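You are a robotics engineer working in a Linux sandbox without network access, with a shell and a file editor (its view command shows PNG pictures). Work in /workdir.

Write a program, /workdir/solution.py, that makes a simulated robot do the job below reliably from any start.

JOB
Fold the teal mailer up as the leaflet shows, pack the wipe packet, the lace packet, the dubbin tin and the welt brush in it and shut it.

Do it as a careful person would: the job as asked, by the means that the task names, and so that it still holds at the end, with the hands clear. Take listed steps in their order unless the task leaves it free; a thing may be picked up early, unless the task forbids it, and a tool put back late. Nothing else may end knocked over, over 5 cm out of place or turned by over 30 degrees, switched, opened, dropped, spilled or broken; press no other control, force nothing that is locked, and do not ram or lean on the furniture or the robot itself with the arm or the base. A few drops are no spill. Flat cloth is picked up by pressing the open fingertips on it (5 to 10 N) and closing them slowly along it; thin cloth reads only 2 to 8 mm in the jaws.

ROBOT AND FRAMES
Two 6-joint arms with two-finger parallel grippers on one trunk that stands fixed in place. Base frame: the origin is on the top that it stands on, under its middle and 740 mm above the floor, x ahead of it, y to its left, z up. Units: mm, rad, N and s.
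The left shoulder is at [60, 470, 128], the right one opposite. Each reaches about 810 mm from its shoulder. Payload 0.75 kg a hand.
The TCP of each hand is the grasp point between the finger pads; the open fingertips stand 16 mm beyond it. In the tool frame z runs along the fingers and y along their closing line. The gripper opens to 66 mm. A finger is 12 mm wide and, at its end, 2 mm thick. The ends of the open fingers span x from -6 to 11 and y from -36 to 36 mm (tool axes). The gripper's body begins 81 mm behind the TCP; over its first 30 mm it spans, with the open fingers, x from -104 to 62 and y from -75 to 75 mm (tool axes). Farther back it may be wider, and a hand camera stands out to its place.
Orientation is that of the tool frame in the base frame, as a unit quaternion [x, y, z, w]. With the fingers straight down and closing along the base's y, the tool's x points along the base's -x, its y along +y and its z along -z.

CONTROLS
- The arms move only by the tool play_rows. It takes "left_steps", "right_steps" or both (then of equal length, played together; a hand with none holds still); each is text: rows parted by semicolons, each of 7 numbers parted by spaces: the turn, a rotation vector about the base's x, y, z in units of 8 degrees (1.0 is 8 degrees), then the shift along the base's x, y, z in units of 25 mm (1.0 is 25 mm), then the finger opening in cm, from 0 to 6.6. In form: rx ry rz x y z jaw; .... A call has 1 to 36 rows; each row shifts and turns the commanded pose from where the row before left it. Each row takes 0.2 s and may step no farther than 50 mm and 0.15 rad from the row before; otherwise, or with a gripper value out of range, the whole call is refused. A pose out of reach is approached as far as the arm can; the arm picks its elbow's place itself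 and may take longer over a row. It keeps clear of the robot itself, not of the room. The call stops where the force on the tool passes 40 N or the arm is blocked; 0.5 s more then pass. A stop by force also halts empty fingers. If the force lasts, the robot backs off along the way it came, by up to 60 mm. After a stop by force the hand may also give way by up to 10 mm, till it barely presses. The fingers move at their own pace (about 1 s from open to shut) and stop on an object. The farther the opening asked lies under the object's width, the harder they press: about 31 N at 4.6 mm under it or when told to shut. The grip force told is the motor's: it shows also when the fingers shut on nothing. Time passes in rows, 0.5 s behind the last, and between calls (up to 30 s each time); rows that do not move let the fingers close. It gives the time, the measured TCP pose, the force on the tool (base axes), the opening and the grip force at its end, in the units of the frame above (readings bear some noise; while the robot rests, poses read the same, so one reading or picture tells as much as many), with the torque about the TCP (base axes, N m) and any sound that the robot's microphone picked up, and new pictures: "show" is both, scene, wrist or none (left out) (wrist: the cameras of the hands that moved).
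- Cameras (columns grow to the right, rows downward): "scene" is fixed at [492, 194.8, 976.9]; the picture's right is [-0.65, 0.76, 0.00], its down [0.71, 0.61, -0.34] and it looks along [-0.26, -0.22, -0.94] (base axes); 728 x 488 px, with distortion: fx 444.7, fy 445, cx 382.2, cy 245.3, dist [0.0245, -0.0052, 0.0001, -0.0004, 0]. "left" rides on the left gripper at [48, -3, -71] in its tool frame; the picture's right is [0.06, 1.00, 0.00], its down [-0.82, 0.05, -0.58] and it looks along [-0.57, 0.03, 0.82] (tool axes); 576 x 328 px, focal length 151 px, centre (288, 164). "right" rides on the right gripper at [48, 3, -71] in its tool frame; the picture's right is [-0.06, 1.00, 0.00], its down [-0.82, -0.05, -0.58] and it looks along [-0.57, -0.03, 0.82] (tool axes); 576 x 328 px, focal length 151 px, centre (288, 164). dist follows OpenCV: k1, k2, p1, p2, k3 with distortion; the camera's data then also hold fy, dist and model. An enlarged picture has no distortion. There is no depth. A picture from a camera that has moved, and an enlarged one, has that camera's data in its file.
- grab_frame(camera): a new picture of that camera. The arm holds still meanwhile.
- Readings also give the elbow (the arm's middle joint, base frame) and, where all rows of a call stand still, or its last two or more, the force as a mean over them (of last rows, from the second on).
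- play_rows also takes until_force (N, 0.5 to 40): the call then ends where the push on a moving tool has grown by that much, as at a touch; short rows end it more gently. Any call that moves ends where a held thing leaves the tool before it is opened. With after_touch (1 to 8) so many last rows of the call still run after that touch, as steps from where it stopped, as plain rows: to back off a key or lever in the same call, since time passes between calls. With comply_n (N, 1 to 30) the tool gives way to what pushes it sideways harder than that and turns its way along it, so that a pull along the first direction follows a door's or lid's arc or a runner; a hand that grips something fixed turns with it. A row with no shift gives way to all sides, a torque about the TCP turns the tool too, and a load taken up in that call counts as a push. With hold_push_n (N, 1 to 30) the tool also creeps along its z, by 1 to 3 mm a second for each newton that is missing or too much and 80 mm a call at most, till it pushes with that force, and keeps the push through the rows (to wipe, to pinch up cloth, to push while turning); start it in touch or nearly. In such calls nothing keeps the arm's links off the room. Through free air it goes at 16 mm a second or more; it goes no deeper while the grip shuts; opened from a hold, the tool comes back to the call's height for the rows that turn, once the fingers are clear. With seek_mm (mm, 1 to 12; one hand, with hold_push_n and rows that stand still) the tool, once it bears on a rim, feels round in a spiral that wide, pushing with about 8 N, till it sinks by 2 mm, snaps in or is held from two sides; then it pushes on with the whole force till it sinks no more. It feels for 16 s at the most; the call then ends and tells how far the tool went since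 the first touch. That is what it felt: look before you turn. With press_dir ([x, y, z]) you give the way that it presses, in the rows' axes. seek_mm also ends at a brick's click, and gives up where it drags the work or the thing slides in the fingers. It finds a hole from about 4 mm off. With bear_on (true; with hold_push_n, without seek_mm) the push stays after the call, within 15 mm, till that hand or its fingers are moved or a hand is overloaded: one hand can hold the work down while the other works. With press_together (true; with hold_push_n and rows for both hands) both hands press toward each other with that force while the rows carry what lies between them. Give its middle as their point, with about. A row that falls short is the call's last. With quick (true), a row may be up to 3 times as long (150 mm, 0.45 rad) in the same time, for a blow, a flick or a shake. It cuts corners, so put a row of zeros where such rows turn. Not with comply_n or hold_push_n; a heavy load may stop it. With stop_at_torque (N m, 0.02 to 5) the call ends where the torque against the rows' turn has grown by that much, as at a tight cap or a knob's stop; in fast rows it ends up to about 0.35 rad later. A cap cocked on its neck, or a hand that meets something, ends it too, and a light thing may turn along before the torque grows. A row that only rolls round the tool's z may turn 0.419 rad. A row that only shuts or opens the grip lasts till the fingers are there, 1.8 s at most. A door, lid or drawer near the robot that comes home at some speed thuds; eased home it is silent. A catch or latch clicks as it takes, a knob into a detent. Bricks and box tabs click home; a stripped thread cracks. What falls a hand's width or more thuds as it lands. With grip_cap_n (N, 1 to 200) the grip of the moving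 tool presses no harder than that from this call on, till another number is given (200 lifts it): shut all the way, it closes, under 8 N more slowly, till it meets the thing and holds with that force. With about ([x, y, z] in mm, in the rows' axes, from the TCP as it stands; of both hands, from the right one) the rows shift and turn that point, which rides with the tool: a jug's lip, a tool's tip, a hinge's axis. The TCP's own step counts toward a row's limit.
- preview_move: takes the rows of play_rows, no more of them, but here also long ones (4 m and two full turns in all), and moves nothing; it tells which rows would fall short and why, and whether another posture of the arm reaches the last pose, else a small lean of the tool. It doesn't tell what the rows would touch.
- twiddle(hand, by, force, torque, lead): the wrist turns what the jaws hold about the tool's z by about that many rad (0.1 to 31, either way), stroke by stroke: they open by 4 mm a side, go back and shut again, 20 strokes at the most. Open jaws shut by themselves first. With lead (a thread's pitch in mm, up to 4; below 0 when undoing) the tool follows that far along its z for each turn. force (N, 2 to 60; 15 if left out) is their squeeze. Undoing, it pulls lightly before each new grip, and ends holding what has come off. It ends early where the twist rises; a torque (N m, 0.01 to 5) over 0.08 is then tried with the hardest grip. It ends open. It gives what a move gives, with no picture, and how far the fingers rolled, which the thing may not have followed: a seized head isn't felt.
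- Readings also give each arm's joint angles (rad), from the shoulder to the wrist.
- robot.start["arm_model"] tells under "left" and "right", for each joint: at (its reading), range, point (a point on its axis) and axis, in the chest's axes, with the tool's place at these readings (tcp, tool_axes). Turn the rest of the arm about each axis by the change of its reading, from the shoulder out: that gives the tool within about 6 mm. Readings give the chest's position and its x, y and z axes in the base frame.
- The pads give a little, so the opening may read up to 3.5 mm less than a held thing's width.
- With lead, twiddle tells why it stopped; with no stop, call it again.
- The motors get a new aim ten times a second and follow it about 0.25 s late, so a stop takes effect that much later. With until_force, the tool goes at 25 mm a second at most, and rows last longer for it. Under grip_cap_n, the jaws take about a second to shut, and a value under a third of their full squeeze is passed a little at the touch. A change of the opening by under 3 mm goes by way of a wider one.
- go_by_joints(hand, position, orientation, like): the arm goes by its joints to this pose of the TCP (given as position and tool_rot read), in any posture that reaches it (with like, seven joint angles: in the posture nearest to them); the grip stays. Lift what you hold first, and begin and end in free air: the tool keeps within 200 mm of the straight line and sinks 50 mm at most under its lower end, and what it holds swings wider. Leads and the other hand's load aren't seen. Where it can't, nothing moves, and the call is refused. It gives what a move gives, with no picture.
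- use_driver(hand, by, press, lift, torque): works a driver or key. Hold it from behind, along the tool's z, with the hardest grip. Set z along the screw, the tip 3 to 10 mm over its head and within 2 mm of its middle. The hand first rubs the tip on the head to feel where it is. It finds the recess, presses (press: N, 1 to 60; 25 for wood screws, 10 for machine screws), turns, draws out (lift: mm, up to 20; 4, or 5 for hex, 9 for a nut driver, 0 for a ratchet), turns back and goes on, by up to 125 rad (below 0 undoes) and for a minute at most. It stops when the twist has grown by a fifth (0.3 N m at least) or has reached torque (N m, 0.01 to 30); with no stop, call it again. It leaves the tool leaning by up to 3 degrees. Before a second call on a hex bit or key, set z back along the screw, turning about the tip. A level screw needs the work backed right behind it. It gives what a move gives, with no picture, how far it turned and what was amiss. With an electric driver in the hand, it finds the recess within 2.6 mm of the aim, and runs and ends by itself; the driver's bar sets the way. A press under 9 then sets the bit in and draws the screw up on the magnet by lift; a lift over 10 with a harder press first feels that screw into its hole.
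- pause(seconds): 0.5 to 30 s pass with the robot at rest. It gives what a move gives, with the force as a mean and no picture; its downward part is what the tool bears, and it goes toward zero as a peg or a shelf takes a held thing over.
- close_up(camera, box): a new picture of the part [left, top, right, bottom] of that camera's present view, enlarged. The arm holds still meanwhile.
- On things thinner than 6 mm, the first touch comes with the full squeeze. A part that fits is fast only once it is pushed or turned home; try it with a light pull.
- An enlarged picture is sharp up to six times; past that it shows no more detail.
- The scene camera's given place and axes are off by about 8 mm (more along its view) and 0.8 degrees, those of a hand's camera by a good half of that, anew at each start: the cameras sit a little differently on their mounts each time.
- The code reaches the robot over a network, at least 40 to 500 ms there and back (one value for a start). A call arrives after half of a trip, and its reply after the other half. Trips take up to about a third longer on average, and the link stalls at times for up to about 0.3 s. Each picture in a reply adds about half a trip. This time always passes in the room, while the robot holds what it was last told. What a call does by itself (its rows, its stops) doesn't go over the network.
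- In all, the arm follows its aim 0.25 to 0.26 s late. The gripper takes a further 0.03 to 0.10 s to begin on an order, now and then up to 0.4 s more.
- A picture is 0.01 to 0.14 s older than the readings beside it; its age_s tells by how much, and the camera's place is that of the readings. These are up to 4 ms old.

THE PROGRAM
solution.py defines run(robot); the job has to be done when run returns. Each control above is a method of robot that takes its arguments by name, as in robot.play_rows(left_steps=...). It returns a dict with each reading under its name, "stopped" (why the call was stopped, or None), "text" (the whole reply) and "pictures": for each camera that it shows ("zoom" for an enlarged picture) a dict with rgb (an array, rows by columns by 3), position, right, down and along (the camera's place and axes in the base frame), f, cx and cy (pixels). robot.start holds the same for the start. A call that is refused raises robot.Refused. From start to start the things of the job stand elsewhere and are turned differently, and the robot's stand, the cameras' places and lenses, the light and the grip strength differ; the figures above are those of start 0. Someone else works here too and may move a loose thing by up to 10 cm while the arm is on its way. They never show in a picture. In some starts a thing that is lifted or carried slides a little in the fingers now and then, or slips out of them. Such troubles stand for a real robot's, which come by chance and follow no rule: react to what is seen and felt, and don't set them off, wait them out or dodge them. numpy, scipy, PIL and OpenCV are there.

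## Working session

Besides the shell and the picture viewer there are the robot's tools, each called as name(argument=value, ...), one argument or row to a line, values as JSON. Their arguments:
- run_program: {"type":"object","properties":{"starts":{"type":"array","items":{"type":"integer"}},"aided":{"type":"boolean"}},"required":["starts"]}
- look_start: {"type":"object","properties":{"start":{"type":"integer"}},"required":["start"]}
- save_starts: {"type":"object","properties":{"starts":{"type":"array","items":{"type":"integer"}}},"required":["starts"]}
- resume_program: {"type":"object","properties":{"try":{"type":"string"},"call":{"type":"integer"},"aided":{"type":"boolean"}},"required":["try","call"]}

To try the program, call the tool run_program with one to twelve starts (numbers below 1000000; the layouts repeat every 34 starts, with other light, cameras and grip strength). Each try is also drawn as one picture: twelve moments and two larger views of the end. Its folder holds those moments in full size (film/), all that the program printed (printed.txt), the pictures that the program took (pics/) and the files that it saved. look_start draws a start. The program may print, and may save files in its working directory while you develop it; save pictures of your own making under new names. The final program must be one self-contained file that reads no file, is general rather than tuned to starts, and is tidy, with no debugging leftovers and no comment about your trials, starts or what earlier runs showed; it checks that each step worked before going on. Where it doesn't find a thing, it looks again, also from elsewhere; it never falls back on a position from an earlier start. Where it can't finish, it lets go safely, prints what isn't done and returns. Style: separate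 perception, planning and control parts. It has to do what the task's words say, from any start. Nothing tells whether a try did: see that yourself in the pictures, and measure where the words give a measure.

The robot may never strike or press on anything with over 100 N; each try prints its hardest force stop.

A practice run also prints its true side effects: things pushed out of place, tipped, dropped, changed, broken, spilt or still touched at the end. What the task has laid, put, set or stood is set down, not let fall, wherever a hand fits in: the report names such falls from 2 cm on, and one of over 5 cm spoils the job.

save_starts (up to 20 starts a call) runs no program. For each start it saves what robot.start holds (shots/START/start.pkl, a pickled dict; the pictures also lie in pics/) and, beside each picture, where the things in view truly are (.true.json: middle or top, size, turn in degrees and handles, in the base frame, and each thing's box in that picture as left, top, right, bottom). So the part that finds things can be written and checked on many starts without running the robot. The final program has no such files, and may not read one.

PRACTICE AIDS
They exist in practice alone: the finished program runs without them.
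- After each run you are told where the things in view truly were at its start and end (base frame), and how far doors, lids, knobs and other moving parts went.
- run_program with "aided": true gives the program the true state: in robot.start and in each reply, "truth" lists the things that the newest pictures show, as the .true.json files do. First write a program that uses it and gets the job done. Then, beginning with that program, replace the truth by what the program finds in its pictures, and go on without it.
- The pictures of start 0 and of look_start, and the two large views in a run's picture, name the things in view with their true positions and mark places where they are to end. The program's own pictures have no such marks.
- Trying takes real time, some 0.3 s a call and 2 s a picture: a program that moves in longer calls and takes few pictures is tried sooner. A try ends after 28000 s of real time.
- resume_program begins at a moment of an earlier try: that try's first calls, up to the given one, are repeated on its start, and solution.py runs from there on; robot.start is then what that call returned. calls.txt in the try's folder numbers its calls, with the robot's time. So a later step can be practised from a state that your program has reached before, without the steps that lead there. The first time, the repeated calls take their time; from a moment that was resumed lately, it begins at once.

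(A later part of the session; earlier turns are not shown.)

```bash
cd /workdir && sed -n 1,700p solution.py
```

```text
"""Fold a roll-end mailer from its flat blank, pack four things in it and shut it.

Parts: geometry, the mailer's model, perception, arm control, planning, and the job's steps.
Lengths are in mm, forces in N, crease angles in degrees, joint angles in rad.
"""
import re
from copy import copy
from dataclasses import dataclass, replace
from functools import partial
from itertools import product

import cv2
import numpy as np
from scipy.spatial.transform import Rotation

# ======================================================================================
# Geometry
# ======================================================================================

LEFT, RIGHT = 1, -1
SIDES = (LEFT, RIGHT)
HAND = {LEFT: "left", RIGHT: "right"}
EX, EY, UP = np.eye(3)


class Trouble(Exception):
    """A step did not go as planned; it may be tried again."""


def expect(condition, complaint):
    if not condition:
        raise Trouble(complaint)


def side_of(vector):
    return LEFT if vector[1] > 0 else RIGHT


def sind(angle):
    return np.sin(np.radians(angle))


def cosd(angle):
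    return np.cos(np.radians(angle))


def unit(v):
    v = np.asarray(v, float)
    return v / np.maximum(np.linalg.norm(v, axis=-1, keepdims=True), 1e-9)


def turn(axis, angle):
    """The rotation by `angle` rad about a unit axis."""
    x, y, z = axis
    cross = np.array([[0, -z, y], [z, 0, -x], [-y, x, 0]])
    return np.eye(3) + np.sin(angle) * cross + (1 - np.cos(angle)) * cross @ cross


def rotvec(R):
    return Rotation.from_matrix(R).as_rotvec()


def pose(p=(0, 0, 0), R=np.eye(3)):
    T = np.eye(4)
    T[:3, :3], T[:3, 3] = R, p
    return T


def hinged(point, axis, angle):
    """The motion that turns by `angle` rad about the line through `point`."""
    R = turn(axis, angle)
    return pose(point - R @ point, R)


def planar(x, y, yaw):
    return pose([x, y, 0], turn(UP, yaw))


def yaw_of(T):
    return np.arctan2(T[1, 0], T[0, 0])


def twist(x):
    return pose(x[:3], turn(unit(x[3:6]), np.linalg.norm(x[3:6])))


def inverse(T):
    return pose(-T[:3, :3].T @ T[:3, 3], T[:3, :3].T)


def put(T, points):
    return np.asarray(points, float) @ T[:3, :3].T + T[:3, 3]


def is_near(place, goal, distance, degrees):
    return np.linalg.norm(place[:2, 3] - goal[:2, 3]) < distance and abs(yaw_of(inverse(goal) @ place)) < np.radians(degrees)


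def blend(A, B, t):
    """The pose at the fraction t of the straight way from A to B."""
    spin = rotvec(B[:3, :3] @ A[:3, :3].T)
    return pose(A[:3, 3] + (B[:3, 3] - A[:3, 3]) * t, turn(unit(spin), np.linalg.norm(spin) * t) @ A[:3, :3])


def frame(z, y):
    """Axes with the given z, and y as near to the given one as it can be."""
    z = unit(z)
    y = unit(y - z * np.dot(y, z))
    return np.c_[np.cross(y, z), y, z]


def robust_step(residuals, x, sigma, scale, weight=1.0):
    """One Gauss-Newton step that discounts residuals beyond `scale`; x has a zero-mean prior of width sigma.

    Returns the new x, the residuals there and the covariance of x.
    """
    r = residuals(x)
    J = np.array([(residuals(x + 0.01 * e) - r) / 0.01 for e in np.diag(sigma)]).T.reshape(len(r), len(x))
    step = np.zeros(len(x))
    for width in scale * np.array([3, 3, 1, 1, 1, 1]):
        w = weight / (1 + ((r + J @ step) / width) ** 2)
        information = J.T @ (J * w[:, None]) + np.eye(len(x))
        step = -np.linalg.solve(information, J.T @ (w * r) + x / sigma)
    return x + step * sigma, r + J @ step, np.linalg.inv(information) * np.outer(sigma, sigma)


# ======================================================================================
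# The mailer's model
#
# Its frame lies under the middle of its floor: X runs toward the front wall, Y to the
# robot's left. A name that ends in + or - is the panel on the +Y or -Y side.
# ======================================================================================

CARD = 3.0
FRONT, BACK, LID, TUCK = 59.0, -59.0, -120.4, -235.0  # X of the creases on the flat blank
EAR, OUTER, TOP, INNER, WING = 95.0, 98.2, 159.4, 166.1, 87.6  # Y of the creases on the + side
SIGN = {LEFT: "+", RIGHT: "-"}


@dataclass
class Panel:
    parent: str
    pivot: np.ndarray
    axis: np.ndarray
    outline: np.ndarray


def cut_blank():
    panels = {}

    def add(name, parent, pivot, axis, outline):
        panels[name] = Panel(parent, np.array([*pivot, CARD / 2]), axis, np.array(outline, float))

    def add_whole(name, parent, x, axis, half):
        add(name, parent, (x, 0), axis, half + [(a, -b) for a, b in half[::-1]])

    notch = [(119.7 - 11 * sind(a), 11 * cosd(a)) for a in (0, 30, 60, 89)]
    add_whole("floor", "", 0, EY, [(FRONT, OUTER), (BACK, OUTER)])
    add_whole("front", "floor", FRONT, -EY, [(FRONT, EAR), (119.7, EAR)] + notch)
    add_whole("back", "floor", BACK, EY, [(BACK, EAR), (LID, EAR)])
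    add_whole("lid", "back", LID, EY, [(LID, WING), (TUCK, WING)])
    add_whole("tuck", "lid", TUCK, EY, [(TUCK, 82.3), (-268, 82.3), (-279, 79.4), (-287, 71.3), (-290, 60.3)])

    def both_ends(half):
        return half + [(-a, b) for a, b in half[::-1]]

    ear = [(62.5, EAR), (118.2, EAR), (116, 124.8), (101.9, 149.4), (66.5, 149.4), (62.5, 145.4)]
    inner = [(56.4, INNER), (53.3, 224.4), (42, 224.4), (40, 226), (22, 226), (20, 224.4)]
    wing = [(-123.3, WING), (-228, WING), (-210, 138.6), (-171.3, 138.6), (-149, 125.5), (-135, 113), (-126, 100)]
    for side, sign in SIGN.items():
        for name, parent, y, outline in (
            ("front ear", "front", EAR, ear),
            ("back ear", "back", EAR, [(-a, b) for a, b in ear]),
            ("outer", "floor", OUTER, both_ends([(FRONT, OUTER), (60.4, 104), (60.4, TOP)])),
            ("top", "outer" + sign, TOP, both_ends([(56.4, TOP), (56.4, INNER)])),
            ("inner", "top" + sign, INNER, both_ends(inner)),
            ("wing", "lid", WING, wing),
        ):
            add(name + sign, parent, (0, side * y), side * EX, [(a, side * b) for a, b in outline])
    return panels


PANELS = cut_blank()
INDEX = {name: i for i, name in enumerate(PANELS)}


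def fold(angles):
    """The placement of each panel, in the order of PANELS, for the given crease angles."""
    placed = np.tile(np.eye(4), (len(PANELS), 1, 1))
    for i, (name, panel) in enumerate(PANELS.items()):
        if panel.parent:
            placed[i] = placed[INDEX[panel.parent]] @ hinged(panel.pivot, panel.axis, np.radians(angles.get(name, 0)))
    return placed


def outside(name, angles, X, Y):
    """Where the blank's point (X, Y) lies on the outer face of a panel, and the normal that points away from it."""
    T = fold(angles)[INDEX[name]]
    return put(T, [X, Y, 0]), -T[:3, 2]


def carried_by(names):
    """Which panels move with the creases of the named ones."""
    moved = set(names)
    for name, panel in PANELS.items():
        if panel.parent in moved:
            moved.add(name)
    return np.array([name in moved for name in PANELS])


def draw_blank():
    """The flat blank at 2 pixels a mm, each pixel holding its panel's index, or -1."""
    chart = np.full((1300, 1300), -1, np.int16)
    for i, panel in enumerate(PANELS.values()):
        cv2.fillPoly(chart, [np.int32(np.round((panel.outline * 2 + 650) * 16))], i, shift=4)
    return chart


CHART = draw_blank()


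def panel_at(xy):
    cell = np.clip(xy * 2 + 650.5, 0, 1299).astype(int)
    return CHART[cell[..., 1], cell[..., 0]]


@dataclass
class Samples:
    """Points along the panels' outlines, on the flat blank."""

    panel: np.ndarray
    xy: np.ndarray
    tangent: np.ndarray
    outward: np.ndarray
    crease: np.ndarray


def sample_outlines(step=4.0):
    rows = []
    for i, panel in enumerate(PANELS.values()):
        corners, following = panel.outline, np.roll(panel.outline, -1, 0)
        winding = np.sign((corners[:, 0] * following[:, 1] - corners[:, 1] * following[:, 0]).sum())
        for a, b in zip(corners, following):
            count, tangent = int(np.linalg.norm(b - a) / step), unit(b - a)
            outward = winding * np.array([tangent[1], -tangent[0]])
            for xy in a + (b - a) * (np.arange(count)[:, None] + 0.5) / max(count, 1):
                neighbour = panel_at(xy + outward)
                if neighbour < i or neighbour < 0:  # a crease is sampled once, with the panel that it carries
                    rows.append([i, *xy, *tangent, 0, *outward, 0, neighbour >= 0])
    rows = np.array(rows)
    return Samples(rows[:, 0].astype(int), rows[:, 1:3], rows[:, 3:6], rows[:, 6:9], rows[:, 9] > 0)


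SAMPLES = sample_outlines()


# ======================================================================================
# Perception: pictures, and the mailer in them
# ======================================================================================

TEAL = 0.13  # (green - red) / (green + red) above which a pixel is taken for the card
WOOD = -0.04  # and below which it is taken for the table


def tealness(rgb):
    return (rgb[..., 1] - rgb[..., 0]) / (rgb[..., 1] + rgb[..., 0] + 20)


def told_pose(picture):
    axes = np.c_[picture["right"], picture["down"], picture["along"]]
    return pose(picture["position"], Rotation.from_matrix(axes).as_matrix())


def log_colours(rgb):
    red, green, blue = np.moveaxis(np.log(rgb + 8), -1, 0)
    return np.stack([red - green, blue - green, green], -1)


def table_colour(image):
    colours = log_colours(image[::4, ::4]).reshape(-1, 3)
    return np.median(colours[(colours[:, 0] > 0.15) & (colours[:, 1] < -0.1)], axis=0)


class View:
    """A picture, with its lens, its camera's pose in the base frame, and the table's colour to that camera."""

    def __init__(self, picture, correction=np.eye(4), table=None):
        self.image = cv2.GaussianBlur(picture["rgb"].astype(np.float32), (0, 0), 0.8)
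        self.teal = tealness(self.image)
        self.size = np.array(self.teal.shape[::-1])
        self.f = picture["f"]
        self.focal = np.array([self.f, picture.get("fy", self.f)])
        self.centre = np.array([picture["cx"], picture["cy"]]) - 0.5
        self.distortion = picture.get("dist", (0, 0))
        self.pose = correction @ told_pose(picture)
        self.table = table_colour(self.image) if table is None else table

    def project(self, points, camera=None):
        """The pixels and depths of points; `camera` is the camera's pose in their frame, if not the base frame."""
        camera = self.pose if camera is None else camera
        seen = (points - camera[:3, 3]) @ camera[:3, :3]
        xy = seen[..., :2] / np.maximum(seen[..., 2:], 1e-3)
        r2 = np.minimum((xy**2).sum(-1, keepdims=True), 3)
        return xy * (1 + self.distortion[0] * r2 + self.distortion[1] * r2**2) * self.focal + self.centre, seen[..., 2]

    def shows(self, pixels, depths):
        return (depths > 20) & (pixels > 3).all(-1) & (pixels < self.size - 4).all(-1)


def look_up(image, pixels):
    """The image's values at a table of pixels; zero outside it."""
    return cv2.remap(image, pixels.astype(np.float32), None, cv2.INTER_LINEAR)


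def card_distance(placed, eye, points):
    """For each panel and point, how far from the eye the line of sight meets that panel, in units of the point's own distance."""
    eyes = np.einsum("kji,kj->ki", placed[:, :3, :3], eye - placed[:, :3, 3])[:, None]
    rays = (points - eye) @ placed[:, :3, :3]
    own = np.arange(len(placed))[:, None]
    nearest = np.full(rays.shape[:2], np.inf)
    for face in (0.3, CARD - 0.3):
        t = (face - eyes[..., 2]) / np.where(rays[..., 2] == 0, 1e-9, rays[..., 2])
        met = (t > 0) & (panel_at(eyes[..., :2] + rays[..., :2] * t[..., None]) == own)
        nearest = np.minimum(nearest, np.where(met, t, np.inf))
    return nearest


class Edges:
    """Where a picture should change from the card's teal to the table or to the card's brown cut.

    `margin` is how far, in mm, no other panel may lie beyond an edge against the table.
    """

    def __init__(self, view, camera, placed, margin=1.5, panels=None):
        eye = camera[:3, 3]
        chosen = np.flatnonzero(np.ones(len(SAMPLES.panel)) if panels is None else panels[SAMPLES.panel])
        self.panel, crease = SAMPLES.panel[chosen], SAMPLES.crease[chosen]
        axes = placed[self.panel, :3, :3]
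        upper = ((eye - placed[self.panel, :3, 3]) * axes[:, :, 2]).sum(1) > CARD / 2
        self.local = np.c_[SAMPLES.xy[chosen], np.where(crease, CARD / 2, upper * CARD), np.ones(len(chosen))]
        points = self.place(placed)
        ray = unit(points - eye)
        tangent, outward = (np.einsum("nij,nj->ni", axes, v[chosen]) for v in (SAMPLES.tangent, SAMPLES.outward))
        across = unit(np.cross(ray, tangent))
        facing = (across * outward).sum(1)
        across *= np.where(facing < 0, -1, 1)[:, None]
        cut = np.maximum(0, -(outward * ray).sum(1)) * CARD * ~crease
        self.bulge = crease * CARD / 2

        distance = np.linalg.norm(points - eye, axis=1)
        met = card_distance(placed, eye, points + across * (self.bulge - 0.6)[:, None])
        met[self.panel, np.arange(len(chosen))] = np.inf
        visible = (1 - met.min(0)) * distance < 2.5
        clear = np.ones(len(chosen), bool)
        for gap in np.arange(1.5, margin + 0.1, 3):
            clear &= np.isinf(card_distance(placed, eye, points + across * (self.bulge + cut + gap)[:, None])).all(0)

        self.pixel, depth = view.project(points, camera)
        self.scale = view.f / np.maximum(depth, 1)  # pixels a mm
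        along = view.project(points + tangent, camera)[0] - self.pixel
        self.normal = unit(np.c_[-along[:, 1], along[:, 0]])
        self.normal *= np.sign((self.normal * (view.project(points + across, camera)[0] - self.pixel)).sum(1))[:, None]
        self.clear = clear
        self.keep(visible & view.shows(self.pixel, depth) & (clear | (cut * self.scale > 1.2)))

    def keep(self, which):
        for name, value in vars(self).items():
            setattr(self, name, value[which])

    def place(self, placed):
        return np.einsum("nij,nj->ni", placed[self.panel, :3], self.local)

    def profiles(self, image, offsets):
        """The image across each edge, at offsets in pixels."""
        steps = offsets + (self.bulge * self.scale)[:, None]
        return look_up(image, self.pixel[:, None] + self.normal[:, None] * steps[..., None])

    def match(self, view, reach):
        """Keep the edges that the picture shows within `reach` mm, and note where it does."""
        if not len(self.panel):
            self.found = self.pixel
            return
        limit = np.clip(reach * self.scale, 2.5, 70)[:, None]
        offsets = np.arange(-int(limit.max()) - 4, int(limit.max()) + 5)
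        colours = self.profiles(view.image, offsets)
        teal, excess = tealness(colours), colours[..., 1] - colours[..., 0]

        def shifted(table, by):
            return np.roll(table, -by, 1)

        drop = shifted(excess, -1) - shifted(excess, 1)
        beyond = np.minimum.reduce([shifted(teal, by) for by in (1, 2, 3, 4)])
< truncated lines 393-405 >
...   def support(self, view):
        """How many of the edges the picture bears out, less those that it gainsays."""
        if not len(self.panel):
            return 0.0
        teal = self.profiles(view.teal, np.maximum(self.scale, 0.8)[:, None] * np.arange(-4, 4.1))
        inner, outer = teal[:, :5].max(1), teal[:, 3:].min(1)
        seen = (inner > TEAL) & (outer < np.minimum(inner - 0.12, 0.15)) & (teal[:, :5].argmax(1) <= teal[:, 3:].argmin(1) + 3)
        return float(seen.sum() - (inner < WOOD).sum() - 0.5 * (~seen & (outer > TEAL)).sum())


@dataclass
class Fit:
    x: np.ndarray
    covariance: np.ndarray
    inliers: int


def fit_model(views, state, sigma, reach, panels=None):
    """Fit parameters, with a zero-mean prior of width sigma, to edges that lie up to `reach` mm off.

    state(x) gives the views' cameras in the mailer's frame, and the crease angles.
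    """
    sigma = np.asarray(sigma, float)
    x = np.zeros(len(sigma))
    for span in [r for r in (30, 25, 18, 12, 8, 5, 3, 2, 1.5) if r <= reach]:
        cameras, angles = state(x)
        edges = [Edges(view, camera, fold(angles), 5 if span > 2.6 else 1.5, panels) for view, camera in zip(views, cameras)]
        for view, found in zip(views, edges):
            found.match(view, span)

        def residuals(x):
            cameras, angles = state(x)
            placed = fold(angles)
            return np.concatenate([e.misfit(v, c, placed) for v, c, e in zip(views, cameras, edges)])

        x, misfit, covariance = robust_step(residuals, x, sigma, span / 5, 0.25 / max(span / 5, 0.5) ** 2)
    return Fit(x, covariance, int((np.abs(misfit) < 0.7).sum()))


def fit_camera(view, place, ahead, sigma, reach):
    """Fit a view's camera pose to the flat blank at `place`, turning it about a point `ahead` mm before it.

    Returns the pose of that point's frame as fitted, and the fit.
    """
    about = pose([0, 0, ahead])
    start = inverse(place) @ view.pose @ about
    fit = fit_model([view], lambda x: ([start @ twist(x) @ inverse(about)], {}), sigma, reach)
    return place @ start @ twist(fit.x), fit


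class Mailer:
    """What is known of the mailer: its place on the table and its crease angles."""

    def __init__(self, place=np.eye(4), angles=None):
        self.place = place
        self.angles = angles or dict.fromkeys(PANELS, 0.0)

    def bounds(self):
        """Points that span the room in which it is seen."""
        corners = np.concatenate([put(T, np.insert(panel.outline, 2, 0, 1)) for T, panel in zip(fold(self.angles), PANELS.values())])
        corners = put(self.place, corners)
        return np.r_[corners - 25, corners + 25, put(self.place, [120 * UP])]

    def search(self, view, span, yaw_span):
        """Find the mailer in one view, up to `span` mm and `yaw_span` degrees from its supposed place."""
        placed = fold(self.angles)
        for step, yaw_step in ((12, 5), (4, 1.5)):
            camera = inverse(self.place) @ view.pose
            ground = np.stack(np.meshgrid(np.arange(-330, 170, 10), np.arange(-270, 271, 10), [1.5]), -1).reshape(-1, 3)
            met = card_distance(placed, camera[:3, 3], ground).min(0)
            on = np.isfinite(met)
            shape = on.reshape(55, 50).astype(np.uint8)
            around = (cv2.dilate(shape, np.ones((7, 7))) > shape).ravel()
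            points = np.r_[camera[:3, 3] + (ground[on] - camera[:3, 3]) * met[on, None], ground[around]]
            weights = np.r_[np.ones(on.sum()), -np.ones(around.sum())]
            card = np.float32(view.teal > TEAL) - np.float32(view.teal < WOOD)
            offsets = np.arange(-span, span + 1, step)
            shifts = np.stack(np.meshgrid(offsets, offsets, [0]), -1).reshape(-1, 3)
            options = []
            for yaw in yaw_of(self.place) + np.radians(np.arange(-yaw_span, yaw_span + 0.1, yaw_step)):
                turned = planar(*self.place[:2, 3], yaw)
                score = look_up(card, view.project(put(turned, points) + shifts[:, None])[0]) @ weights
                options.append((score.max(), pose(shifts[score.argmax()]) @ turned))
            score, self.place = max(options, key=lambda option: option[0])
            span, yaw_span = step, yaw_step
        return score / len(weights)

    def refine(self, views, reach, slack, panels=None):
        """Fit the place, and the angles named in `slack` (with how many degrees each may be off)."""

        def state(x):
            angles = dict(self.angles, **{name: self.angles[name] + d for name, d in zip(slack, x[3:])})
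            return [inverse(self.place @ planar(*x[:3])) @ view.pose for view in views], angles

        fit = fit_model(views, state, [10, 10, 0.08, *slack.values()], reach, panels)
        self.angles = state(fit.x)[1]
        self.place = self.place @ planar(*fit.x[:3])
        return fit

    def edges(self, views, angles, panels=None):
        placed = fold(angles)
        return [Edges(view, inverse(self.place) @ view.pose, placed, panels=panels) for view in views]

    def choose(self, views, options):
        """Adopt that one of the options, each giving the angles of some creases, which the views bear out best."""
        panels = carried_by(options[0])

        def support(angles):
            return sum(edges.support(view) for view, edges in zip(views, self.edges(views, angles, panels)))

        self.angles = max((dict(self.angles, **option) for option in options), key=support)

    def agreement(self, views, panels=None):
        """The share of its edges that the views bear out, less the share that they gainsay."""
        edges = self.edges(views, self.angles, panels)
        return sum(e.support(view) for view, e in zip(views, edges)) / (1 + sum(len(e.panel) for e in edges))


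# ======================================================================================
# Perception: the things to be packed
# ======================================================================================

# Colours as log(red / green), log(blue / green) and log(green), each less the table's: [(mean, tolerance), ...].
TABLE = [((0, 0, -0.1), (0.1, 0.1, 0.5))]
WHITE = [((-0.245, 0.205, 0.68), (0.11, 0.11, 0.42))]
CREAM = [((-0.22, 0.16, 0.68), (0.11, 0.11, 0.42))]
YELLOW = [((-0.07, -0.72, 0.46), (0.13, 0.42, 0.38)), ((-0.2, -0.3, 0.48), (0.13, 0.3, 0.36))]  # plain, and in a lamp's glare
RED = [((0.8, 0.08, -0.8), (0.55, 0.25, 0.8))]
LIGHT_WOOD = [((-0.04, -0.07, 0.4), (0.08, 0.08, 0.24))]
TEAL_INK = [((-0.85, 0.24, 0.1), (0.45, 0.2, 0.8)), ((-0.5, 0.24, 0.35), (0.18, 0.15, 0.4))]
METAL = [((-0.2, 0.17, 0.5), (0.11, 0.11, 0.65))]
SHADED_WOOD = [((-0.05, -0.09, 0.15), (0.07, 0.06, 0.45))]
RIM_WOOD = [((-0.02, -0.085, 0.1), (0.09, 0.06, 0.55))]
TUFTS = [((-0.04, -0.03, -1.0), (0.14, 0.14, 0.62))]  # bristles, with wood between them
BRISTLES = [((-0.25, 0.13, -1.5), (0.2, 0.18, 0.8))]


@dataclass(eq=False)
class Face:
    """How a thing looks from above with one of its faces up, and its length, width and height as it so lies."""

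    size: tuple
    colour: list
    trim: list = None  # the colour of its rim, or of a stripe along a long side
    rim: float = 0
    stripe: float = 0
    round: bool = False
    trust: float = 1.0  # less for a face that another thing's is easily taken for

    def zones(self, yaw, step):
        """Its plain part, its trim and the ring around it, as masks of `step` mm a cell."""
        half = np.array(self.size[:2]) / 2
        cells = np.arange(-(np.hypot(*half) // step) - 4, np.hypot(*half) // step + 4.5) * step
        uv = np.stack(np.meshgrid(cells, cells), -1) @ turn(UP, yaw)[:2, :2]
        out = np.linalg.norm(uv, axis=-1) - half[0] if self.round else (np.abs(uv) - half).max(-1)
        top = np.clip(0.5 - out / step, 0, 1)
        into_trim = out + self.rim if self.rim else uv[..., 1] - half[1] + self.stripe
        trim = top * np.clip(0.5 + into_trim / step, 0, 1) * bool(self.trim)
        return top - trim, trim, np.clip(0.5 - (out - 3 * step - 2) / step, 0, 1) - top


class Thing:
    """A thing to be packed; its place is the frame under its middle, with X along its length.

    The first of its faces is its top; the others show when it has fallen.
    """

    def __init__(self, name, *faces):
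        self.name, self.faces = name, faces
        self.face, self.place = faces[0], None
        self.lifts = 0  # how often the fingers have gone for it since it was last set down

    @property
    def size(self):
        return self.face.size

    @property
    def inside(self):
        """Whether it lies in the box rather than on the table."""
        return self.place[2, 3] >= CARD

    @property
    def top(self):
        return self.place[2, 3] + self.size[2]

    def moved(self, place):
        twin = copy(self)
        twin.place = place
        return twin

    def outline(self, margin=0.0):
        corners = np.array([[1, 1, 0], [-1, 1, 0], [-1, -1, 0], [1, -1, 0]])
        return put(self.place, corners * (np.array(self.size) / 2 + margin))

    def frames(self):
        """The frames in which it looks the same as in its own."""
        return [self.place @ planar(0, 0, yaw) for yaw in np.radians(np.arange(0, 360, 15 if self.face.round else 180))]


def things_to_pack():
    return [
        Thing("wipe packet", Face((70, 48, 17), WHITE, TEAL_INK, stripe=9.6), Face((70, 48, 17), WHITE), Face((70, 17, 48), WHITE)),
        Thing("lace packet", Face((75, 40, 17), YELLOW, TEAL_INK, stripe=8), Face((75, 40, 17), YELLOW), Face((75, 17, 40), YELLOW)),
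        Thing("dubbin tin", Face((55, 55, 18), CREAM, RED, rim=5, round=True), Face((55, 55, 18), METAL, round=True, trust=0.6),
              Face((46, 9, 50), RED, trust=0.85)),
        Thing("welt brush", Face((80, 26, 20), LIGHT_WOOD), Face((80, 26, 20), SHADED_WOOD),
              Face((80, 26, 17), TUFTS, RIM_WOOD, rim=4.5), Face((80, 20, 26), SHADED_WOOD, BRISTLES, stripe=8)),
    ]


def likeness(colours, colour, shaded=False):
    gaps = np.array([(colours - mean) / tolerance for mean, tolerance in colour]) / [1, 1, 4 if shaded else 1]
    return np.exp(-((gaps**2).sum(-1).min(0) ** 2) / 2).astype(np.float32)


def from_above(view, low, high, height, step):
    """The level plane at a height as the view shows it, in colours less the table's; also the cells' places."""
    cells = np.stack(np.meshgrid(*(np.arange(a, b, step) for a, b in zip(low, high)), [height]), -1)[:, :, 0]
    pixels, depths = view.project(cells)
    blur = max(0.3 * step * view.f / max(np.median(depths), 100), 0.3)
    colours = log_colours(look_up(cv2.GaussianBlur(view.image, (0, 0), blur), pixels)) - view.table
    colours[~view.shows(pixels, depths)] = 9
    table = likeness(colours, TABLE)
    window = (int(130 / step),) * 2
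    colours[..., 2] -= cv2.blur(table * colours[..., 2], window) / (cv2.blur(table, window) + 0.02)
    return colours, cells


def spot(face, view, low, high, box, ground=0.0):
    """Where between the corners low and high a view shows a thing's face: how well it does, and the place.

    It is sought on the table around the mailer's floor at `box`, or inside if the height of its ground is given.
    """
    yaws = np.arange(0, 1 if face.round else 360 if face.stripe else 180, 12.0)
    for step, yaw_step in ((3.0, 3), (1.5, 1), (0.75, 0)):
        colours, cells = from_above(view, np.subtract(low, 70), np.add(high, 70), ground + face.size[2], step)
        plain, trimmed = (likeness(colours, colour, ground > 0) for colour in (face.colour, face.trim or face.colour))
        beyond = (np.abs(put(inverse(box), cells)[..., :2]) - [FRONT, OUTER]).max(-1)
        least_bare = np.where(cells[..., 0] < -40, 0.65, 0.2)  # the leaflet, with its white and teal, stands behind the mast
        on_table = (cv2.blur(likeness(colours, TABLE), (int(120 / step),) * 2) > least_bare) & (beyond > face.size[1] / 2 - 4)
        allowed = (beyond < -10 if ground else on_table) & (cells[..., :2] >= low).all(-1) & (cells[..., :2] <= high).all(-1)
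        options = []
        for yaw in yaws:
            body, trim, ring = (zone / max(zone.sum(), 1) for zone in face.zones(np.radians(yaw), step))
            score = cv2.filter2D(plain, -1, body - ring)
            if face.trim:
                score *= np.sqrt(np.abs(cv2.filter2D(trimmed, -1, trim)))
            best = np.unravel_index(np.where(allowed, score, -1).argmax(), score.shape)
            options.append((score[best] * allowed[best], *cells[best][:2], yaw))
        score, x, y, yaw = max(options)
        low, high = np.array([x, y]) - 2 * step, np.array([x, y]) + 2 * step
        yaws = [0] if face.round else yaw + yaw_step * np.arange(-3, 4)
    return score, pose([0, 0, ground]) @ planar(x, y, np.radians(yaw))


# ======================================================================================
# Control: the arms' kinematics, and moving their soft joints
# ======================================================================================

UPPER_ARM, FOREARM, WRIST, ELBOW_BEND = 305.85, 300.0, 199.7, 1.3748
FLANGE = np.array([[0, 0, 1.0], [0, 1, 0], [-1, 0, 0]])
LOWEST = np.array([-3.03, -1.79, 0.06, -3.03, -1.81, -3.03])
HIGHEST = np.array([3.03, 1.2, 3.08, 3.03, 2.18, 3.03])
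EASY = np.array([0.9, 0.3, 1.2, 0, 1.6, 0])  # of an arm's postures, the one nearest to this is taken
STIFFNESS = np.array([45, 265, 227, 25, 70, 10.0])  # N m a rad
PLAY = np.array([3.5, 10.5, 8.5, 4, 4.5, 3]) / 1000  # how far friction holds each joint back
ELBOW_ROOM = 548  # how far to either side an elbow may go: a wall can stand right beside the arm
MOST_FORCE = 34  # as the motors reckon it; the robot stops at 40
TIP = np.array([0, 0, 16.0])  # the fingertips in the tool frame
# How far off the joints' zeros, the arm's foot and the camera's mount may be.
ERROR_SIGMA = np.r_[0.008, 0.01, 0.01, [0.03] * 3, [2] * 3, [0.01] * 3, 4, 4, 5, [0.008] * 3]


def shoulder(side):
    return np.array([60, 470 * side, 128.0])


def chain(side, q):
    """The tool's pose, and a point on each joint's axis with its direction."""
    waist = turn(UP, -side * q[0])
    elbow = shoulder(side) + waist @ turn(EY, q[1] - ELBOW_BEND) @ EX * UPPER_ARM
    forearm = waist @ turn(EY, q[1] + q[2] - np.pi / 2)
    wrist = elbow + forearm[:, 0] * FOREARM
    rolled = forearm @ turn(EX, -side * q[3])
    bent = rolled @ turn(EY, q[4])
    R = bent @ turn(EX, -side * q[5]) @ FLANGE
    points = np.array([shoulder(side), shoulder(side), elbow, wrist, wrist, wrist])
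    axes = np.array([-side * UP, waist[:, 1], waist[:, 1], -side * forearm[:, 0], rolled[:, 1], -side * bent[:, 0]])
    return pose(wrist + R[:, 2] * WRIST, R), points, axes


def solve_joints(side, T, near):
    """The joint angles nearest to `near` that give the tool pose T, or None where it is too far."""
    wrist = T[:3, 3] - T[:3, 2] * WRIST - shoulder(side)
    span = np.linalg.norm(wrist)
    if span > UPPER_ARM + FOREARM - 0.5:
```

```bash
cd /workdir && sed -n 700,1200p solution.py
```

```text
    if span > UPPER_ARM + FOREARM - 0.5:
        return None
    heading, rise = np.arctan2(wrist[1], wrist[0]), np.arctan2(wrist[2], np.hypot(*wrist[:2]))
    upper = rise + np.arccos((UPPER_ARM**2 + span**2 - FOREARM**2) / (2 * UPPER_ARM * span))
    lower = rise - np.arccos((FOREARM**2 + span**2 - UPPER_ARM**2) / (2 * FOREARM * span))
    W = (turn(UP, heading) @ turn(EY, -lower)).T @ T[:3, :3] @ FLANGE.T
    postures = []
    for s in (1, -1):
        roll, twirl = np.arctan2(s * W[1, 0], -s * W[2, 0]), np.arctan2(s * W[0, 1], s * W[0, 2])
        bend = s * np.arccos(np.clip(W[0, 0], -1, 1))
        q = np.array([-side * heading, ELBOW_BEND - upper, np.pi / 2 - ELBOW_BEND + upper - lower, -side * roll, bend, -side * twirl])
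        q[[3, 5]] += 2 * np.pi * np.round((near - q)[[3, 5]] / (2 * np.pi))
        postures.append(q)
    return min(postures, key=lambda q: np.abs(q - near) @ [1, 1, 1, 1, 3, 1])


def tool_at(tip, z, y, finger=0.0):
    """The tool pose that puts the point `finger` mm along y from between the fingertips at `tip`."""
    R = frame(z, y)
    return pose(np.asarray(tip, float) - R @ (TIP + finger * EY), R)


@dataclass
class Way:
    """One goal of a hand; what is None stays as it is."""

    pose: np.ndarray = None
    jaw: float = None
    push: np.ndarray = (0, 0, 0)  # the force that the hand is to exert there
    finger: float = 0.0  # where along the tool's y that force acts
    speed: float = None
    swing: bool = False  # straight through the joints' angles, not through space
    rows: int = 0  # the least number of rows; if given, the jaws go gradually too


class Arm:
    """One arm: its readings, its calibration, and what it has been told."""

    def __init__(self, side, reply):
        self.side, self.name = side, HAND[side]
        self.errors = np.zeros(len(ERROR_SIGMA))
        self.read(reply)
        self.rest_here()
        self.jaw = min(self.width, 66)
        self.mount = inverse(self.reading) @ told_pose(reply["pictures"][self.name])

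    def read(self, reply):
        self.reading = pose(reply[self.name + "_position"], Rotation.from_quat(reply[self.name + "_tool_rot"]).as_matrix())
        self.q = np.delete(np.array(reply[self.name + "_joint angles"], float), 2)
        finer = solve_joints(self.side, self.reading, self.q)
        if finer is not None and np.abs(finer - self.q).max() < 0.02:
            self.q = finer
        self.width = reply[self.name + "_gripper_width"]
        self.force = np.linalg.norm(reply[self.name + "_ft_force"])

    def rest_here(self):
        """Take the measured pose for the commanded one, as the robot does after a stop."""
        self.command, self.goal = self.reading, self.true()
        self.aim = self.loaded = self.q
        self.lead, self.trim, self.push = np.zeros(6), np.zeros(6), np.zeros(4)
        self.adrift = True  # rows then count from a pose that is only roughly known

    def foot(self, errors):
        origin = pose(shoulder(self.side) * [1, 1, 0])
        return origin @ twist(errors[6:12]) @ inverse(origin)

    def true(self, q=None, errors=None):
        """Where the tool truly is at these joint readings."""
        errors = self.errors if errors is None else errors
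        return self.foot(errors) @ chain(self.side, (self.q if q is None else q) + errors[:6])[0]

    def camera(self, q=None, errors=None):
        errors = self.errors if errors is None else errors
        return self.true(q, errors) @ self.mount @ twist(errors[12:])

    def tip(self):
        return put(self.true(), TIP)

    def lag(self):
        return put(self.goal, TIP) - self.tip()

    def miss(self):
        tips = TIP + np.outer([0.5, -0.5], EY) * self.jaw
        return np.linalg.norm(put(self.true(), tips) - put(self.goal, tips), axis=1).max()

    def posture(self, T, near=EASY, give=0.0):
        """The joint readings at which the tool truly has the pose T, or None; its roll may fall short by `give`."""
        q = solve_joints(self.side, inverse(self.foot(self.errors)) @ T, near)
        if q is not None:
            q = q - self.errors[:6]
            q[5] = np.clip(np.clip(q[5], LOWEST[5] + 0.02, HIGHEST[5] - 0.02), q[5] - give, q[5] + give)
            elbow = shoulder(self.side)[1] * self.side - UPPER_ARM * np.cos(q[1] - ELBOW_BEND) * np.sin(q[0])
            if (q > LOWEST).all() and (q < HIGHEST).all() and elbow < ELBOW_ROOM:
                return q
        return None

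    def reach(self, T, near=EASY):
        q = self.posture(T, near, 0.15)
        if q is None:
            raise Trouble(f"the {self.name} hand cannot reach {np.round(T[:3, 3])}")
        return q

    def path(self, start, q0, end, swing):
        """The joint angles as a function of the fraction of the way."""
        if swing:
            q1 = self.reach(end)
            return lambda t: q0 + (q1 - q0) * t
        guides = [q0]
        for t in np.arange(1, 9) / 8:
            guides.append(self.reach(blend(start, end, t), guides[-1]))
        return lambda t: self.reach(blend(start, end, t), guides[round(t * 8)])

    def command_for(self, q, push, jaw):
        """Command the pose at which the soft joints stand at q against gravity, friction and the push.

        Returns the step from the previous command, in the units of a row.
        """
        T, points, axes = chain(self.side, q)
        loaded = q + np.cross(axes, put(T, TIP + push[3] * EY) - points) @ push[:3] / 1000 / STIFFNESS

        def leverage(arm):
            return -np.cross(axes, arm)[:, 2]

        sag = (leverage(points[3] - points) * [0, 22, 27, 0, 0, 0] + leverage(points[2] - points) * [0, 28, 0, 0, 0, 0]) / 1e6
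        sag += leverage(T[:3, 2]) * [0, 3, 4, 9, 2, 0] / 1e3
        self.lead = np.clip(self.lead + (loaded - self.loaded) / 0.0015, -1, 1)
        before, self.command = self.command, chain(self.side, loaded - sag + self.trim + self.lead * PLAY)[0]
        self.aim, self.loaded, self.push, self.jaw, self.goal = q, loaded, push, jaw, self.true(q)
        spin = rotvec(self.command[:3, :3] @ before[:3, :3].T)
        return np.r_[np.degrees(spin) / 8, (self.command[:3, 3] - before[:3, 3]) / 25]


class Rig:
    """Both arms and the cameras."""

    def __init__(self, robot):
        self.robot = robot
        self.arm = {side: Arm(side, robot.start) for side in SIDES}
        self.lens = {name: View(picture) for name, picture in robot.start["pictures"].items()}
        self.scene_correction = np.eye(4)
        self.clicks = 0
        self.moved_last = []

    def call(self, control, **arguments):
        try:
            return control(**arguments)
        except self.robot.Refused as refusal:
            self.give_up(str(refusal))

    def take(self, reply):
        for arm in self.arm.values():
            arm.read(reply)
        self.clicks += str(reply.get("heard", "")).count("click")
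        return reply

    def wait(self, seconds):
        self.take(self.robot.pause(seconds=seconds))

    def view(self, side=None, points=None):
        """A picture by a hand's camera, or by the scene camera; if points are given, enlarged to just hold them."""
        name = HAND.get(side, "scene")
        lens = self.lens[name]
        camera = self.arm[side].camera() if side else self.scene_correction @ lens.pose
        if points is None:
            picture = self.call(self.robot.grab_frame, camera=name)["pictures"][name]
        else:
            pixels = np.clip(lens.project(points, camera)[0], 0, lens.size)
            half = max(np.ptp(pixels, axis=0) / lens.size) / 2
            half = np.clip(half, 0.1, 0.48) * lens.size
            middle = np.clip((pixels.min(0) + pixels.max(0)) / 2, half, lens.size - half)
            box = [int(v) for v in np.r_[middle - half, middle + half]]
            picture = self.call(self.robot.close_up, camera=name, box=box)["pictures"]["zoom"]
        correction = camera @ inverse(self.arm[side].reading @ self.arm[side].mount) if side else self.scene_correction
        return View(picture, correction, lens.table)

    def anchor(self, side, command, like):
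        """Give an arm its commanded pose outright, which it reaches by its joints; tells whether it got there."""
        position, orientation = command[:3, 3].tolist(), Rotation.from_matrix(command[:3, :3]).as_quat().tolist()
        like = np.insert(like, 2, 0).tolist()
        reply = self.call(self.robot.go_by_joints, hand=HAND[side], position=position, orientation=orientation, like=like)
        return not self.take(reply)["stopped"]

    def take_up(self, commands):
        """Restore the commanded poses of both arms, which any stop wipes out; a hand that holds the work goes first."""
        for _ in range(4):
            if all(self.anchor(side, commands[side], self.arm[side].q) for side in sorted(SIDES, key=self.moved_last.count)):
                return
        self.give_up("the arms keep being stopped")

    def give_up(self, why):
        for arm in self.arm.values():
            arm.rest_here()
        raise Trouble(why)

    def jump(self, side, q):
        """Send an arm to these joint angles, even through its wrist's stretched posture."""
        arm = self.arm[side]
        arm.trim = np.zeros(6)
        arm.command_for(q, np.zeros(4), arm.jaw)
        if not self.anchor(side, arm.command, q):
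            self.give_up(f"the {arm.name} arm was stopped on its way")
        arm.adrift = False

    def move(self, ways, speed=150, spin=0.65, hold=0, **options):
        """Lead each hand through its list of ways, the lists in step; `hold` rows of rest follow."""
        for side, (first, *_) in ways.items():
            if first.swing:
                arm = self.arm[side]
                q = arm.reach(first.pose)
                if arm.adrift or q[4] * arm.aim[4] < 0.1:
                    self.jump(side, q)
        last = {side: (self.arm[side].goal, self.arm[side].aim, self.arm[side].push, self.arm[side].jaw) for side in ways}
        rows = {side: [] for side in ways}
        for i in range(max(map(len, ways.values()))):
            legs, count = {}, 1
            for side, sequence in ways.items():
                way, arm = sequence[min(i, len(sequence) - 1)], self.arm[side]
                start, q0, push0, jaw0 = last[side]
                end, jaw = start if way.pose is None else way.pose, jaw0 if way.jaw is None else way.jaw
                path, push = arm.path(start, q0, end, way.swing), np.r_[way.push, way.finger]
                if way.swing:
                    arm.trim = arm.trim * 0.4
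                poses = [chain(side, path(t))[0] for t in np.linspace(0, 1, 9)]
                steps = [inverse(a) @ b for a, b in zip(poses, poses[1:])]
                seconds = 8 * max(max(np.linalg.norm(s[:3, 3]) / (way.speed or speed), np.linalg.norm(rotvec(s[:3, :3])) / spin) for s in steps)
                count = max(count, way.rows, int(np.ceil(seconds / 0.2 - 1e-6)))
                legs[side] = (path, push0, push, jaw0 if way.rows else jaw, jaw)
                last[side] = (end, path(1), push, jaw)
            for side, (path, push0, push, jaw0, jaw) in legs.items():
                rows[side] += [(path(t), push0 + (push - push0) * t, jaw0 + (jaw - jaw0) * t) for t in np.arange(1, count + 1) / count]
        self.play({side: r + r[-1:] * hold for side, r in rows.items()}, **options)

    def play(self, rows, **options):
        """Play rows of (joint angles, push, jaw opening); raises Trouble if the robot stops short."""
        self.moved_last = list(rows)
        commands = [{side: arm.command for side, arm in self.arm.items()}]
        text = {side: [] for side in rows}
        for row in zip(*rows.values()):
            steps = {side: self.arm[side].command_for(*goal) for side, goal in zip(rows, row)}
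            parts = 1 + int(max(max(np.linalg.norm(s[:3]) / 1.05, np.linalg.norm(s[3:]) / 1.95) for s in steps.values()))
            for side, step in steps.items():
                jaw = np.clip(self.arm[side].jaw / 10, 0, 6.6)
                text[side] += [" ".join(f"{v:.4f}" for v in (*step / parts, jaw))] * parts
            before = commands[-1]
            commands += [{side: blend(before[side], arm.command, (i + 1) / parts) for side, arm in self.arm.items()} for i in range(parts)]
        done = 0
        while done < len(commands) - 1:
            batch = {HAND[side] + "_steps": ";".join(lines[done:done + 36]) for side, lines in text.items()}
            reply = self.take(self.call(self.robot.play_rows, **batch, **options, show="none"))
            lost = re.search(r"row (\d+) \((\w+) hand\): the held thing left", reply["stopped"] or "")
            short = [str(reply[key]) for key in reply if "out of reach" in key]
            if lost and any(arm.name == lost[2] and arm.jaw > 0 for arm in self.arm.values()):
                done += int(lost[1])  # card has only slid along fingers that were not meant to hold it
                self.take_up(commands[done])
            elif reply["stopped"] or short:
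                self.give_up(reply["stopped"] or short[0])
            else:
                done += 36

    def settle(self, sides, within=0.7):
        """In free air: work the joints through their friction until the fingertips stand where they should."""
        for _ in range(4):
            off = [self.arm[side] for side in sides if self.arm[side].miss() > within]
            if not off:
                return
            for arm in off:
                error = arm.aim - arm.q
                far, along = np.abs(error) > 0.0007, arm.lead * np.sign(error) > 0.9
                arm.trim = arm.trim + np.clip(error, -0.015, 0.015) * far * np.where(along, 1, 0.3)
                arm.lead = np.where(far, np.sign(error), arm.lead)
            self.play({arm.side: [(arm.aim, arm.push, arm.jaw)] for arm in off})

    def follow(self, side, ways):
        """Lead the fingertips through the ways against a load that is learnt from how far they trail.

        Only the arm's soft directions need that: round its waist, and upright.
        """
        arm = self.arm[side]
        for way in ways:
            for _ in range(3):
                radial = (arm.tip() - shoulder(side)) * [1, 1, 0]
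                sideways = np.cross(UP, unit(radial))
                give = radial @ radial / 1000 / STIFFNESS[0]  # mm a newton
                across = np.clip(arm.push[:3] @ sideways + arm.lag() @ sideways / give, -9, 9)
                upward = np.clip(arm.push[2] + 0.7 * arm.lag()[2], -12, 12)
                self.move({side: [replace(way, push=across * sideways + upward * UP, rows=2)]})
                if np.hypot(arm.lag() @ sideways, arm.lag()[2]) < 3:
                    break


# ======================================================================================
# Planning: where the hands go
#
# Ways are written in the mailer's frame for the left hand; placed() mirrors them for the right.
# A crease springs back to about 0.57 * (its largest angle - 12 degrees), so all are bent too far.
# ======================================================================================

FOLDING_PLACE = planar(220, 0, 0)  # both hands reach all panels
RAISING_PLACE = planar(336, 0, -0.04)  # the lid, which lay under the robot's mast, rises clear of it
ROLLING_PLACE = planar(230, 0, 0)
SHUTTING_PLACE = planar(172, 0, 0)  # the wrists can bend far enough to pinch the wings
OFF_LID = -0.2 * EX  # added to the fingers' direction, it leans a hand away from the open lid


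def at(tip, z, y, jaw=0.0, finger=0, close=None, **more):
    """The way that puts the fingertips at `tip`, or with finger = +-1 one of them; the jaws may then `close` further."""
    offset = finger * (jaw / 2 + 1)
    return Way(tool_at(tip, z, np.asarray(y, float), offset), jaw if close is None else close, finger=offset, **more)


def placed(way, side, place):
    mirror = np.diag([1.0, side, 1, 1])
    T = None if way.pose is None else place @ mirror @ way.pose @ mirror
    return replace(way, pose=T, push=(place @ mirror)[:3, :3] @ way.push, finger=way.finger * side)


def tipped(way, pivot, axis, angle):
    """The way that tips the held mailer by `angle` degrees about a line on the table."""
    return Way(pose(3 * UP) @ hinged(pivot, axis, np.radians(angle)) @ way.pose)


def slant(heading, dip):
    """Tool z and y for fingers that dip below the level: inward from the side at heading 0, from the front at 90."""
    level = np.array([-sind(heading), -cosd(heading), 0])
    return level * cosd(dip) - UP * sind(dip), -level * sind(dip) - UP * cosd(dip)


def vantage(place, side):
    """Clear of the mailer at that place, which the hand's camera sees from there."""
    return placed(at((np.clip(place[0, 3] + 20, 200, 360), 250, 190), (-0.1, -0.45, -1), EY, 66, swing=True), side, np.eye(4))


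def outlook(x, y):
    """High over a place on the table, for both hands."""
    return {side: [placed(at((x, y, 200), -UP, EY, 66, swing=True), side, np.eye(4))] for side in SIDES}


def calibration_ways(place):
    """Varied poses from which each hand's camera sees the flat blank."""
    middle = pose([np.clip(place[0, 3], 220, 300), place[1, 3] / 2, 110])
    for x, y, forward, inward, roll in (
        (0, 150, 0, 0.3, -40), (50, 150, -0.7, 0.3, 0), (-60, 130, -0.3, 0.6, -100), (-20, 170, -0.9, 0.9, -130),
        (40, 130, 0.1, 0.2, 60), (0, 170, -0.2, 1.0, 110), (-90, 140, 0, 0.4, -10), (70, 140, 0.5, 0.3, -70),
    ):
        T = tool_at([x, y, 0], [forward, -inward, -1], EY) @ planar(0, 0, np.radians(roll))
        yield {side: placed(Way(T, 66, swing=True), side, middle) for side in SIDES}


def pinning(X, Y, lean, force, y=-EX, jaw=50):
    """Set both fingertips on the flat card and press it to the table."""

    def above(height, **more):
        return at((X, Y, height), (*lean, -1), y, jaw, **more)

    return [above(110, swing=True), above(15), above(5, speed=25), above(5, push=-force * UP, rows=3)]


def nip_back_ear(angle, height=0, force=0, shut=False, **more):
    """One fingertip on the back ear's crease, the other at its edge, tilted about the first by `angle`."""
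    span = 61.4
    width = span - (3 + angle / 20 if angle else 0)
    along, into = EY * cosd(angle - 2.15) + UP * sind(angle - 2.15), EY * sind(angle - 2.15) - UP * cosd(angle - 2.15)
    close = 46 if shut else 66 if angle else span
    return at((-86, EAR - 4.5 + (span - width) / 2, CARD + height), into, along, width, -1, close, push=-force * UP, **more)


def behind_back_ear(angle, radius, force=0, **more):
    point, normal = outside("back ear+", {"back ear+": angle}, -86, EAR + radius)
    return at(point + 2 * normal, *slant(25, np.interp(angle, [60, 160], [45, 75])), 38, 1, push=-force * normal, **more)


def back_ear_sweep(rest):
    """The approach to an ear that stands at the angle `rest`, and the way on: under its edge, over to flat, and back."""
    under = max(9, rest - 14)
    approach = [behind_back_ear(under + 36, 110, swing=True), behind_back_ear(under, 66)]
    over = [behind_back_ear(under + 2, 46, speed=30)]
    over += [behind_back_ear(a, np.interp(a, [20, 60], [46, 42]), 1.5) for a in np.linspace(under + 9, 172, 12)]
    flat = behind_back_ear(172, 42, 10, rows=2)
    back = [behind_back_ear(*p, speed=80) for p in ((168, 42, 1), (145, 44, 0.5), (120, 52), (105, 66), (100, 100))]
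    return approach, over + [flat, flat] + back


def on_back_ear(back, lean, jaw, height=40, **more):
    """Jaws round the folded back ear, `height` from its crease, the fingers leaning forward by `lean` degrees."""
    point, normal = outside("back ear+", {"back": back, "back ear+": 93}, BACK - 32, EAR + height)
    return at(point - normal * CARD / 2, (sind(lean), 0, -cosd(lean)), EY, jaw, **more)


def raising_back_wall(back, jaw=0, height=40, **more):
    """The pinched back ear as a lever: pushed round the crease while the floor is pinned, and then straight down."""
    round_crease = np.array([sind(back + 51), 0, cosd(back + 51)]) * np.interp(back, [0, 12, 60], [0, 6, 4.5])
    push = (round_crease if back <= 62 else np.array([1.5, 0, -8])) * (jaw == 0)
    return on_back_ear(back, 55 - 0.93 * back, jaw, height, push=push, **more)


def behind_front_wall(angle, radius, force=0, jaw=38, **more):
    point, normal = outside("front", {"front": angle}, FRONT + radius, 45)
    return at(point + normal, *slant(55, np.interp(angle, [60, 160], [42, 48])), jaw, 1, push=-force * normal, **more)


def front_wall_start():
    """Bend the front wall, whose edge lies between the open jaws, just enough for it to stay up a little."""
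    up = [behind_front_wall(a, 49, 3.5, 66) for a in (20, 32, 44, 56)]
    return up + [behind_front_wall(*p, jaw=66) for p in ((40, 50, 1), (24, 56), (20, 80), (35, 110))]


def front_wall_sweep(rest):
    """The approach to the wall that stands at the angle `rest`, the way over to nearly flat, and the way back."""
    under = max(8, rest - 14)
    approach = [behind_front_wall(under + 32, 110, swing=True), behind_front_wall(under, 70)]
    over = [behind_front_wall(under + 1, 50, speed=30)]
    for a in np.linspace(under + 12, 168, 16):
        over.append(behind_front_wall(a, np.interp(a, [20, 50], [50, 46]), np.interp(a, [135, 150], [3.5, 6])))
    back = [behind_front_wall(*p, speed=60) for p in ((165, 46, 3), (140, 46, 2), (115, 50, 1), (98, 58), (90, 75), (85, 95))]
    return approach, over, back


def on_front_wall(angle, radius, jaw, Y=22, **more):
    """Jaws round the raised front wall, their tips `radius` from its crease."""
    tip = (FRONT + radius * cosd(angle), Y + 0.35 * (radius - 42), CARD / 2 + radius * sind(angle))
    return at(tip, (-cosd(angle), -0.35, -sind(angle)), (-sind(angle), 0, cosd(angle)), jaw, **more)


def front_ear_sweep(front):
    def behind(angle, force=0, lift=0, **more):
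        point, normal = outside("front ear+", {"front": front, "front ear+": angle}, FRONT + 38, EAR + 44)
        return at(point + 6 * normal + lift * UP, -UP - 0.2 * normal, -EX, push=-force * normal, **more)

    over = [behind(a, 1.2, speed=60) for a in np.linspace(-45, 178, 12)]
    flat = behind(178, 3.5, rows=2)
    back = [behind(a, 1.2 * max(0, a - 90) / 90, speed=80) for a in np.linspace(170, 80, 7)]
    return [behind(-65, lift=60, swing=True), behind(-65)] + over + [flat, flat] + back + [behind(80, lift=60)]


def behind_side(outer, top, inner, radius, force=0, dip=44, **more):
    """Shut fingers against the inner wall, `radius` from its crease."""
    point, normal = outside("inner+", {"outer+": outer, "top+": top, "inner+": inner}, 8, INNER + radius)
    z, y = slant(12, dip)
    return at(point + 4 * normal, z, np.cross(z, y), push=-force * normal, **more)


def side_sweep():
    """Stand the side up, then push near its top, which so creases before the inner wall's crease does."""
    return [behind_side(*p) for p in (
        (15, 2, 2, 45, 1.5, 41), (28, 3, 3, 45, 1.5, 35), (42, 3, 3, 44, 1.5, 29), (56, 4, 4, 38, 1.5, 25),
        (70, 4, 4, 28, 1.5, 22), (82, 4, 4, 26, 1.5, 22), (88, 6, 4, 26, 3, 24), (89, 15, 9, 26, 4.5, 30),
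        (89, 30, 10, 26, 4.5, 38), (89, 45, 10, 26, 4.5, 46), (89, 60, 10, 26, 4.5, 54), (89, 75, 10, 26, 4.5, 62),
        (89, 90, 10, 26, 4.5, 68), (89, 90, 10, 26, 4.5, 68), (86, 84, 10, 28, 0, 68), (78, 75, 10, 32, 0, 65),
        (62, 60, 6, 40, 0, 55), (52, 52, 4, 55, 0, 50), (42, 42, 2, 90, 0, 50),
    )]


def rolling_side():
    """Open fingers, one on the outer wall and one on the inner, that roll the side in and end astride it."""

    def inner_wall(outer, top, inner):
        point, normal = outside("inner+", {"outer+": outer, "top+": top, "inner+": inner}, 0, INNER + 44)
        return point + 1.2 * normal, normal

    def raising(outer, top, dip, force=0, **more):
        point, normal = inner_wall(outer, top, 4)
        z, y = slant(0, dip)
        return at(point, z + OFF_LID, y, 66, -1, push=-force * normal, **more)

    def astride(top, inner, force, **more):
        point = inner_wall(89, top, inner)[0]
        width = OUTER + 3.5 - point[1]
        drop = np.clip(point[2] - 38, 1, np.sqrt(max(68**2 - width**2, 1)))
        z, y = slant(0, np.degrees(np.arctan2(width, drop)))
        return at(point, z + OFF_LID, y, np.hypot(width, drop) - 2, -1, push=-force * UP, **more)

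    ready = [Way(pose(60 * UP) @ raising(15, 45, 38).pose, 66, swing=True), raising(15, 45, 38), raising(30, 45, 31)]
    roll = [raising(outer, 47, dip, force) for outer, dip, force in ((45, 27, 0.5), (60, 27, 1), (75, 29, 1.5), (88, 35, 2))]
    roll += [astride(*p) for p in ((62, 4, 2), (76, 5, 3), (88, 8, 3.5))]
    roll += [astride(*p, rows=2) for p in ((88, 8, 3.5), (90, 20, 3.5), (90, 32, 3.5), (90, 45, 3.5), (88, 60, 2), (84, 76, 0), (80, 88, -2))]
    return ready, roll


def on_side_wall(jaw, height=30, X=0, **more):
    return at((X, EAR, height), -UP + OFF_LID, EY, jaw, **more)


def pinching(name, angles, X, Y, heading, jaw, back=0, **more):
    """Jaws round a flap at the blank's point (X, Y), come in from its side edge at `heading`, or `back` mm short of it."""
    T = fold(angles)[INDEX[name]]
    z = T[:3, :3] @ [cosd(heading), -sind(heading), 0]
    return at(put(T, [X, Y, CARD / 2]) - back * z, z, T[:3, 2], jaw, **more)


def on_tuck(angles, tuck, jaw=0, back=0, **more):
    return pinching("tuck", dict(angles, tuck=tuck), TUCK - 24, 63, 50, jaw, back, **more)


def beside_tuck(angles):
    return pinching("tuck", angles, TUCK - 24, 97, 35, 44, swing=True)


def beside_wing(angles):
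    return pinching("wing+", angles, LID - 70, WING + 66, 26, 44, swing=True)
```

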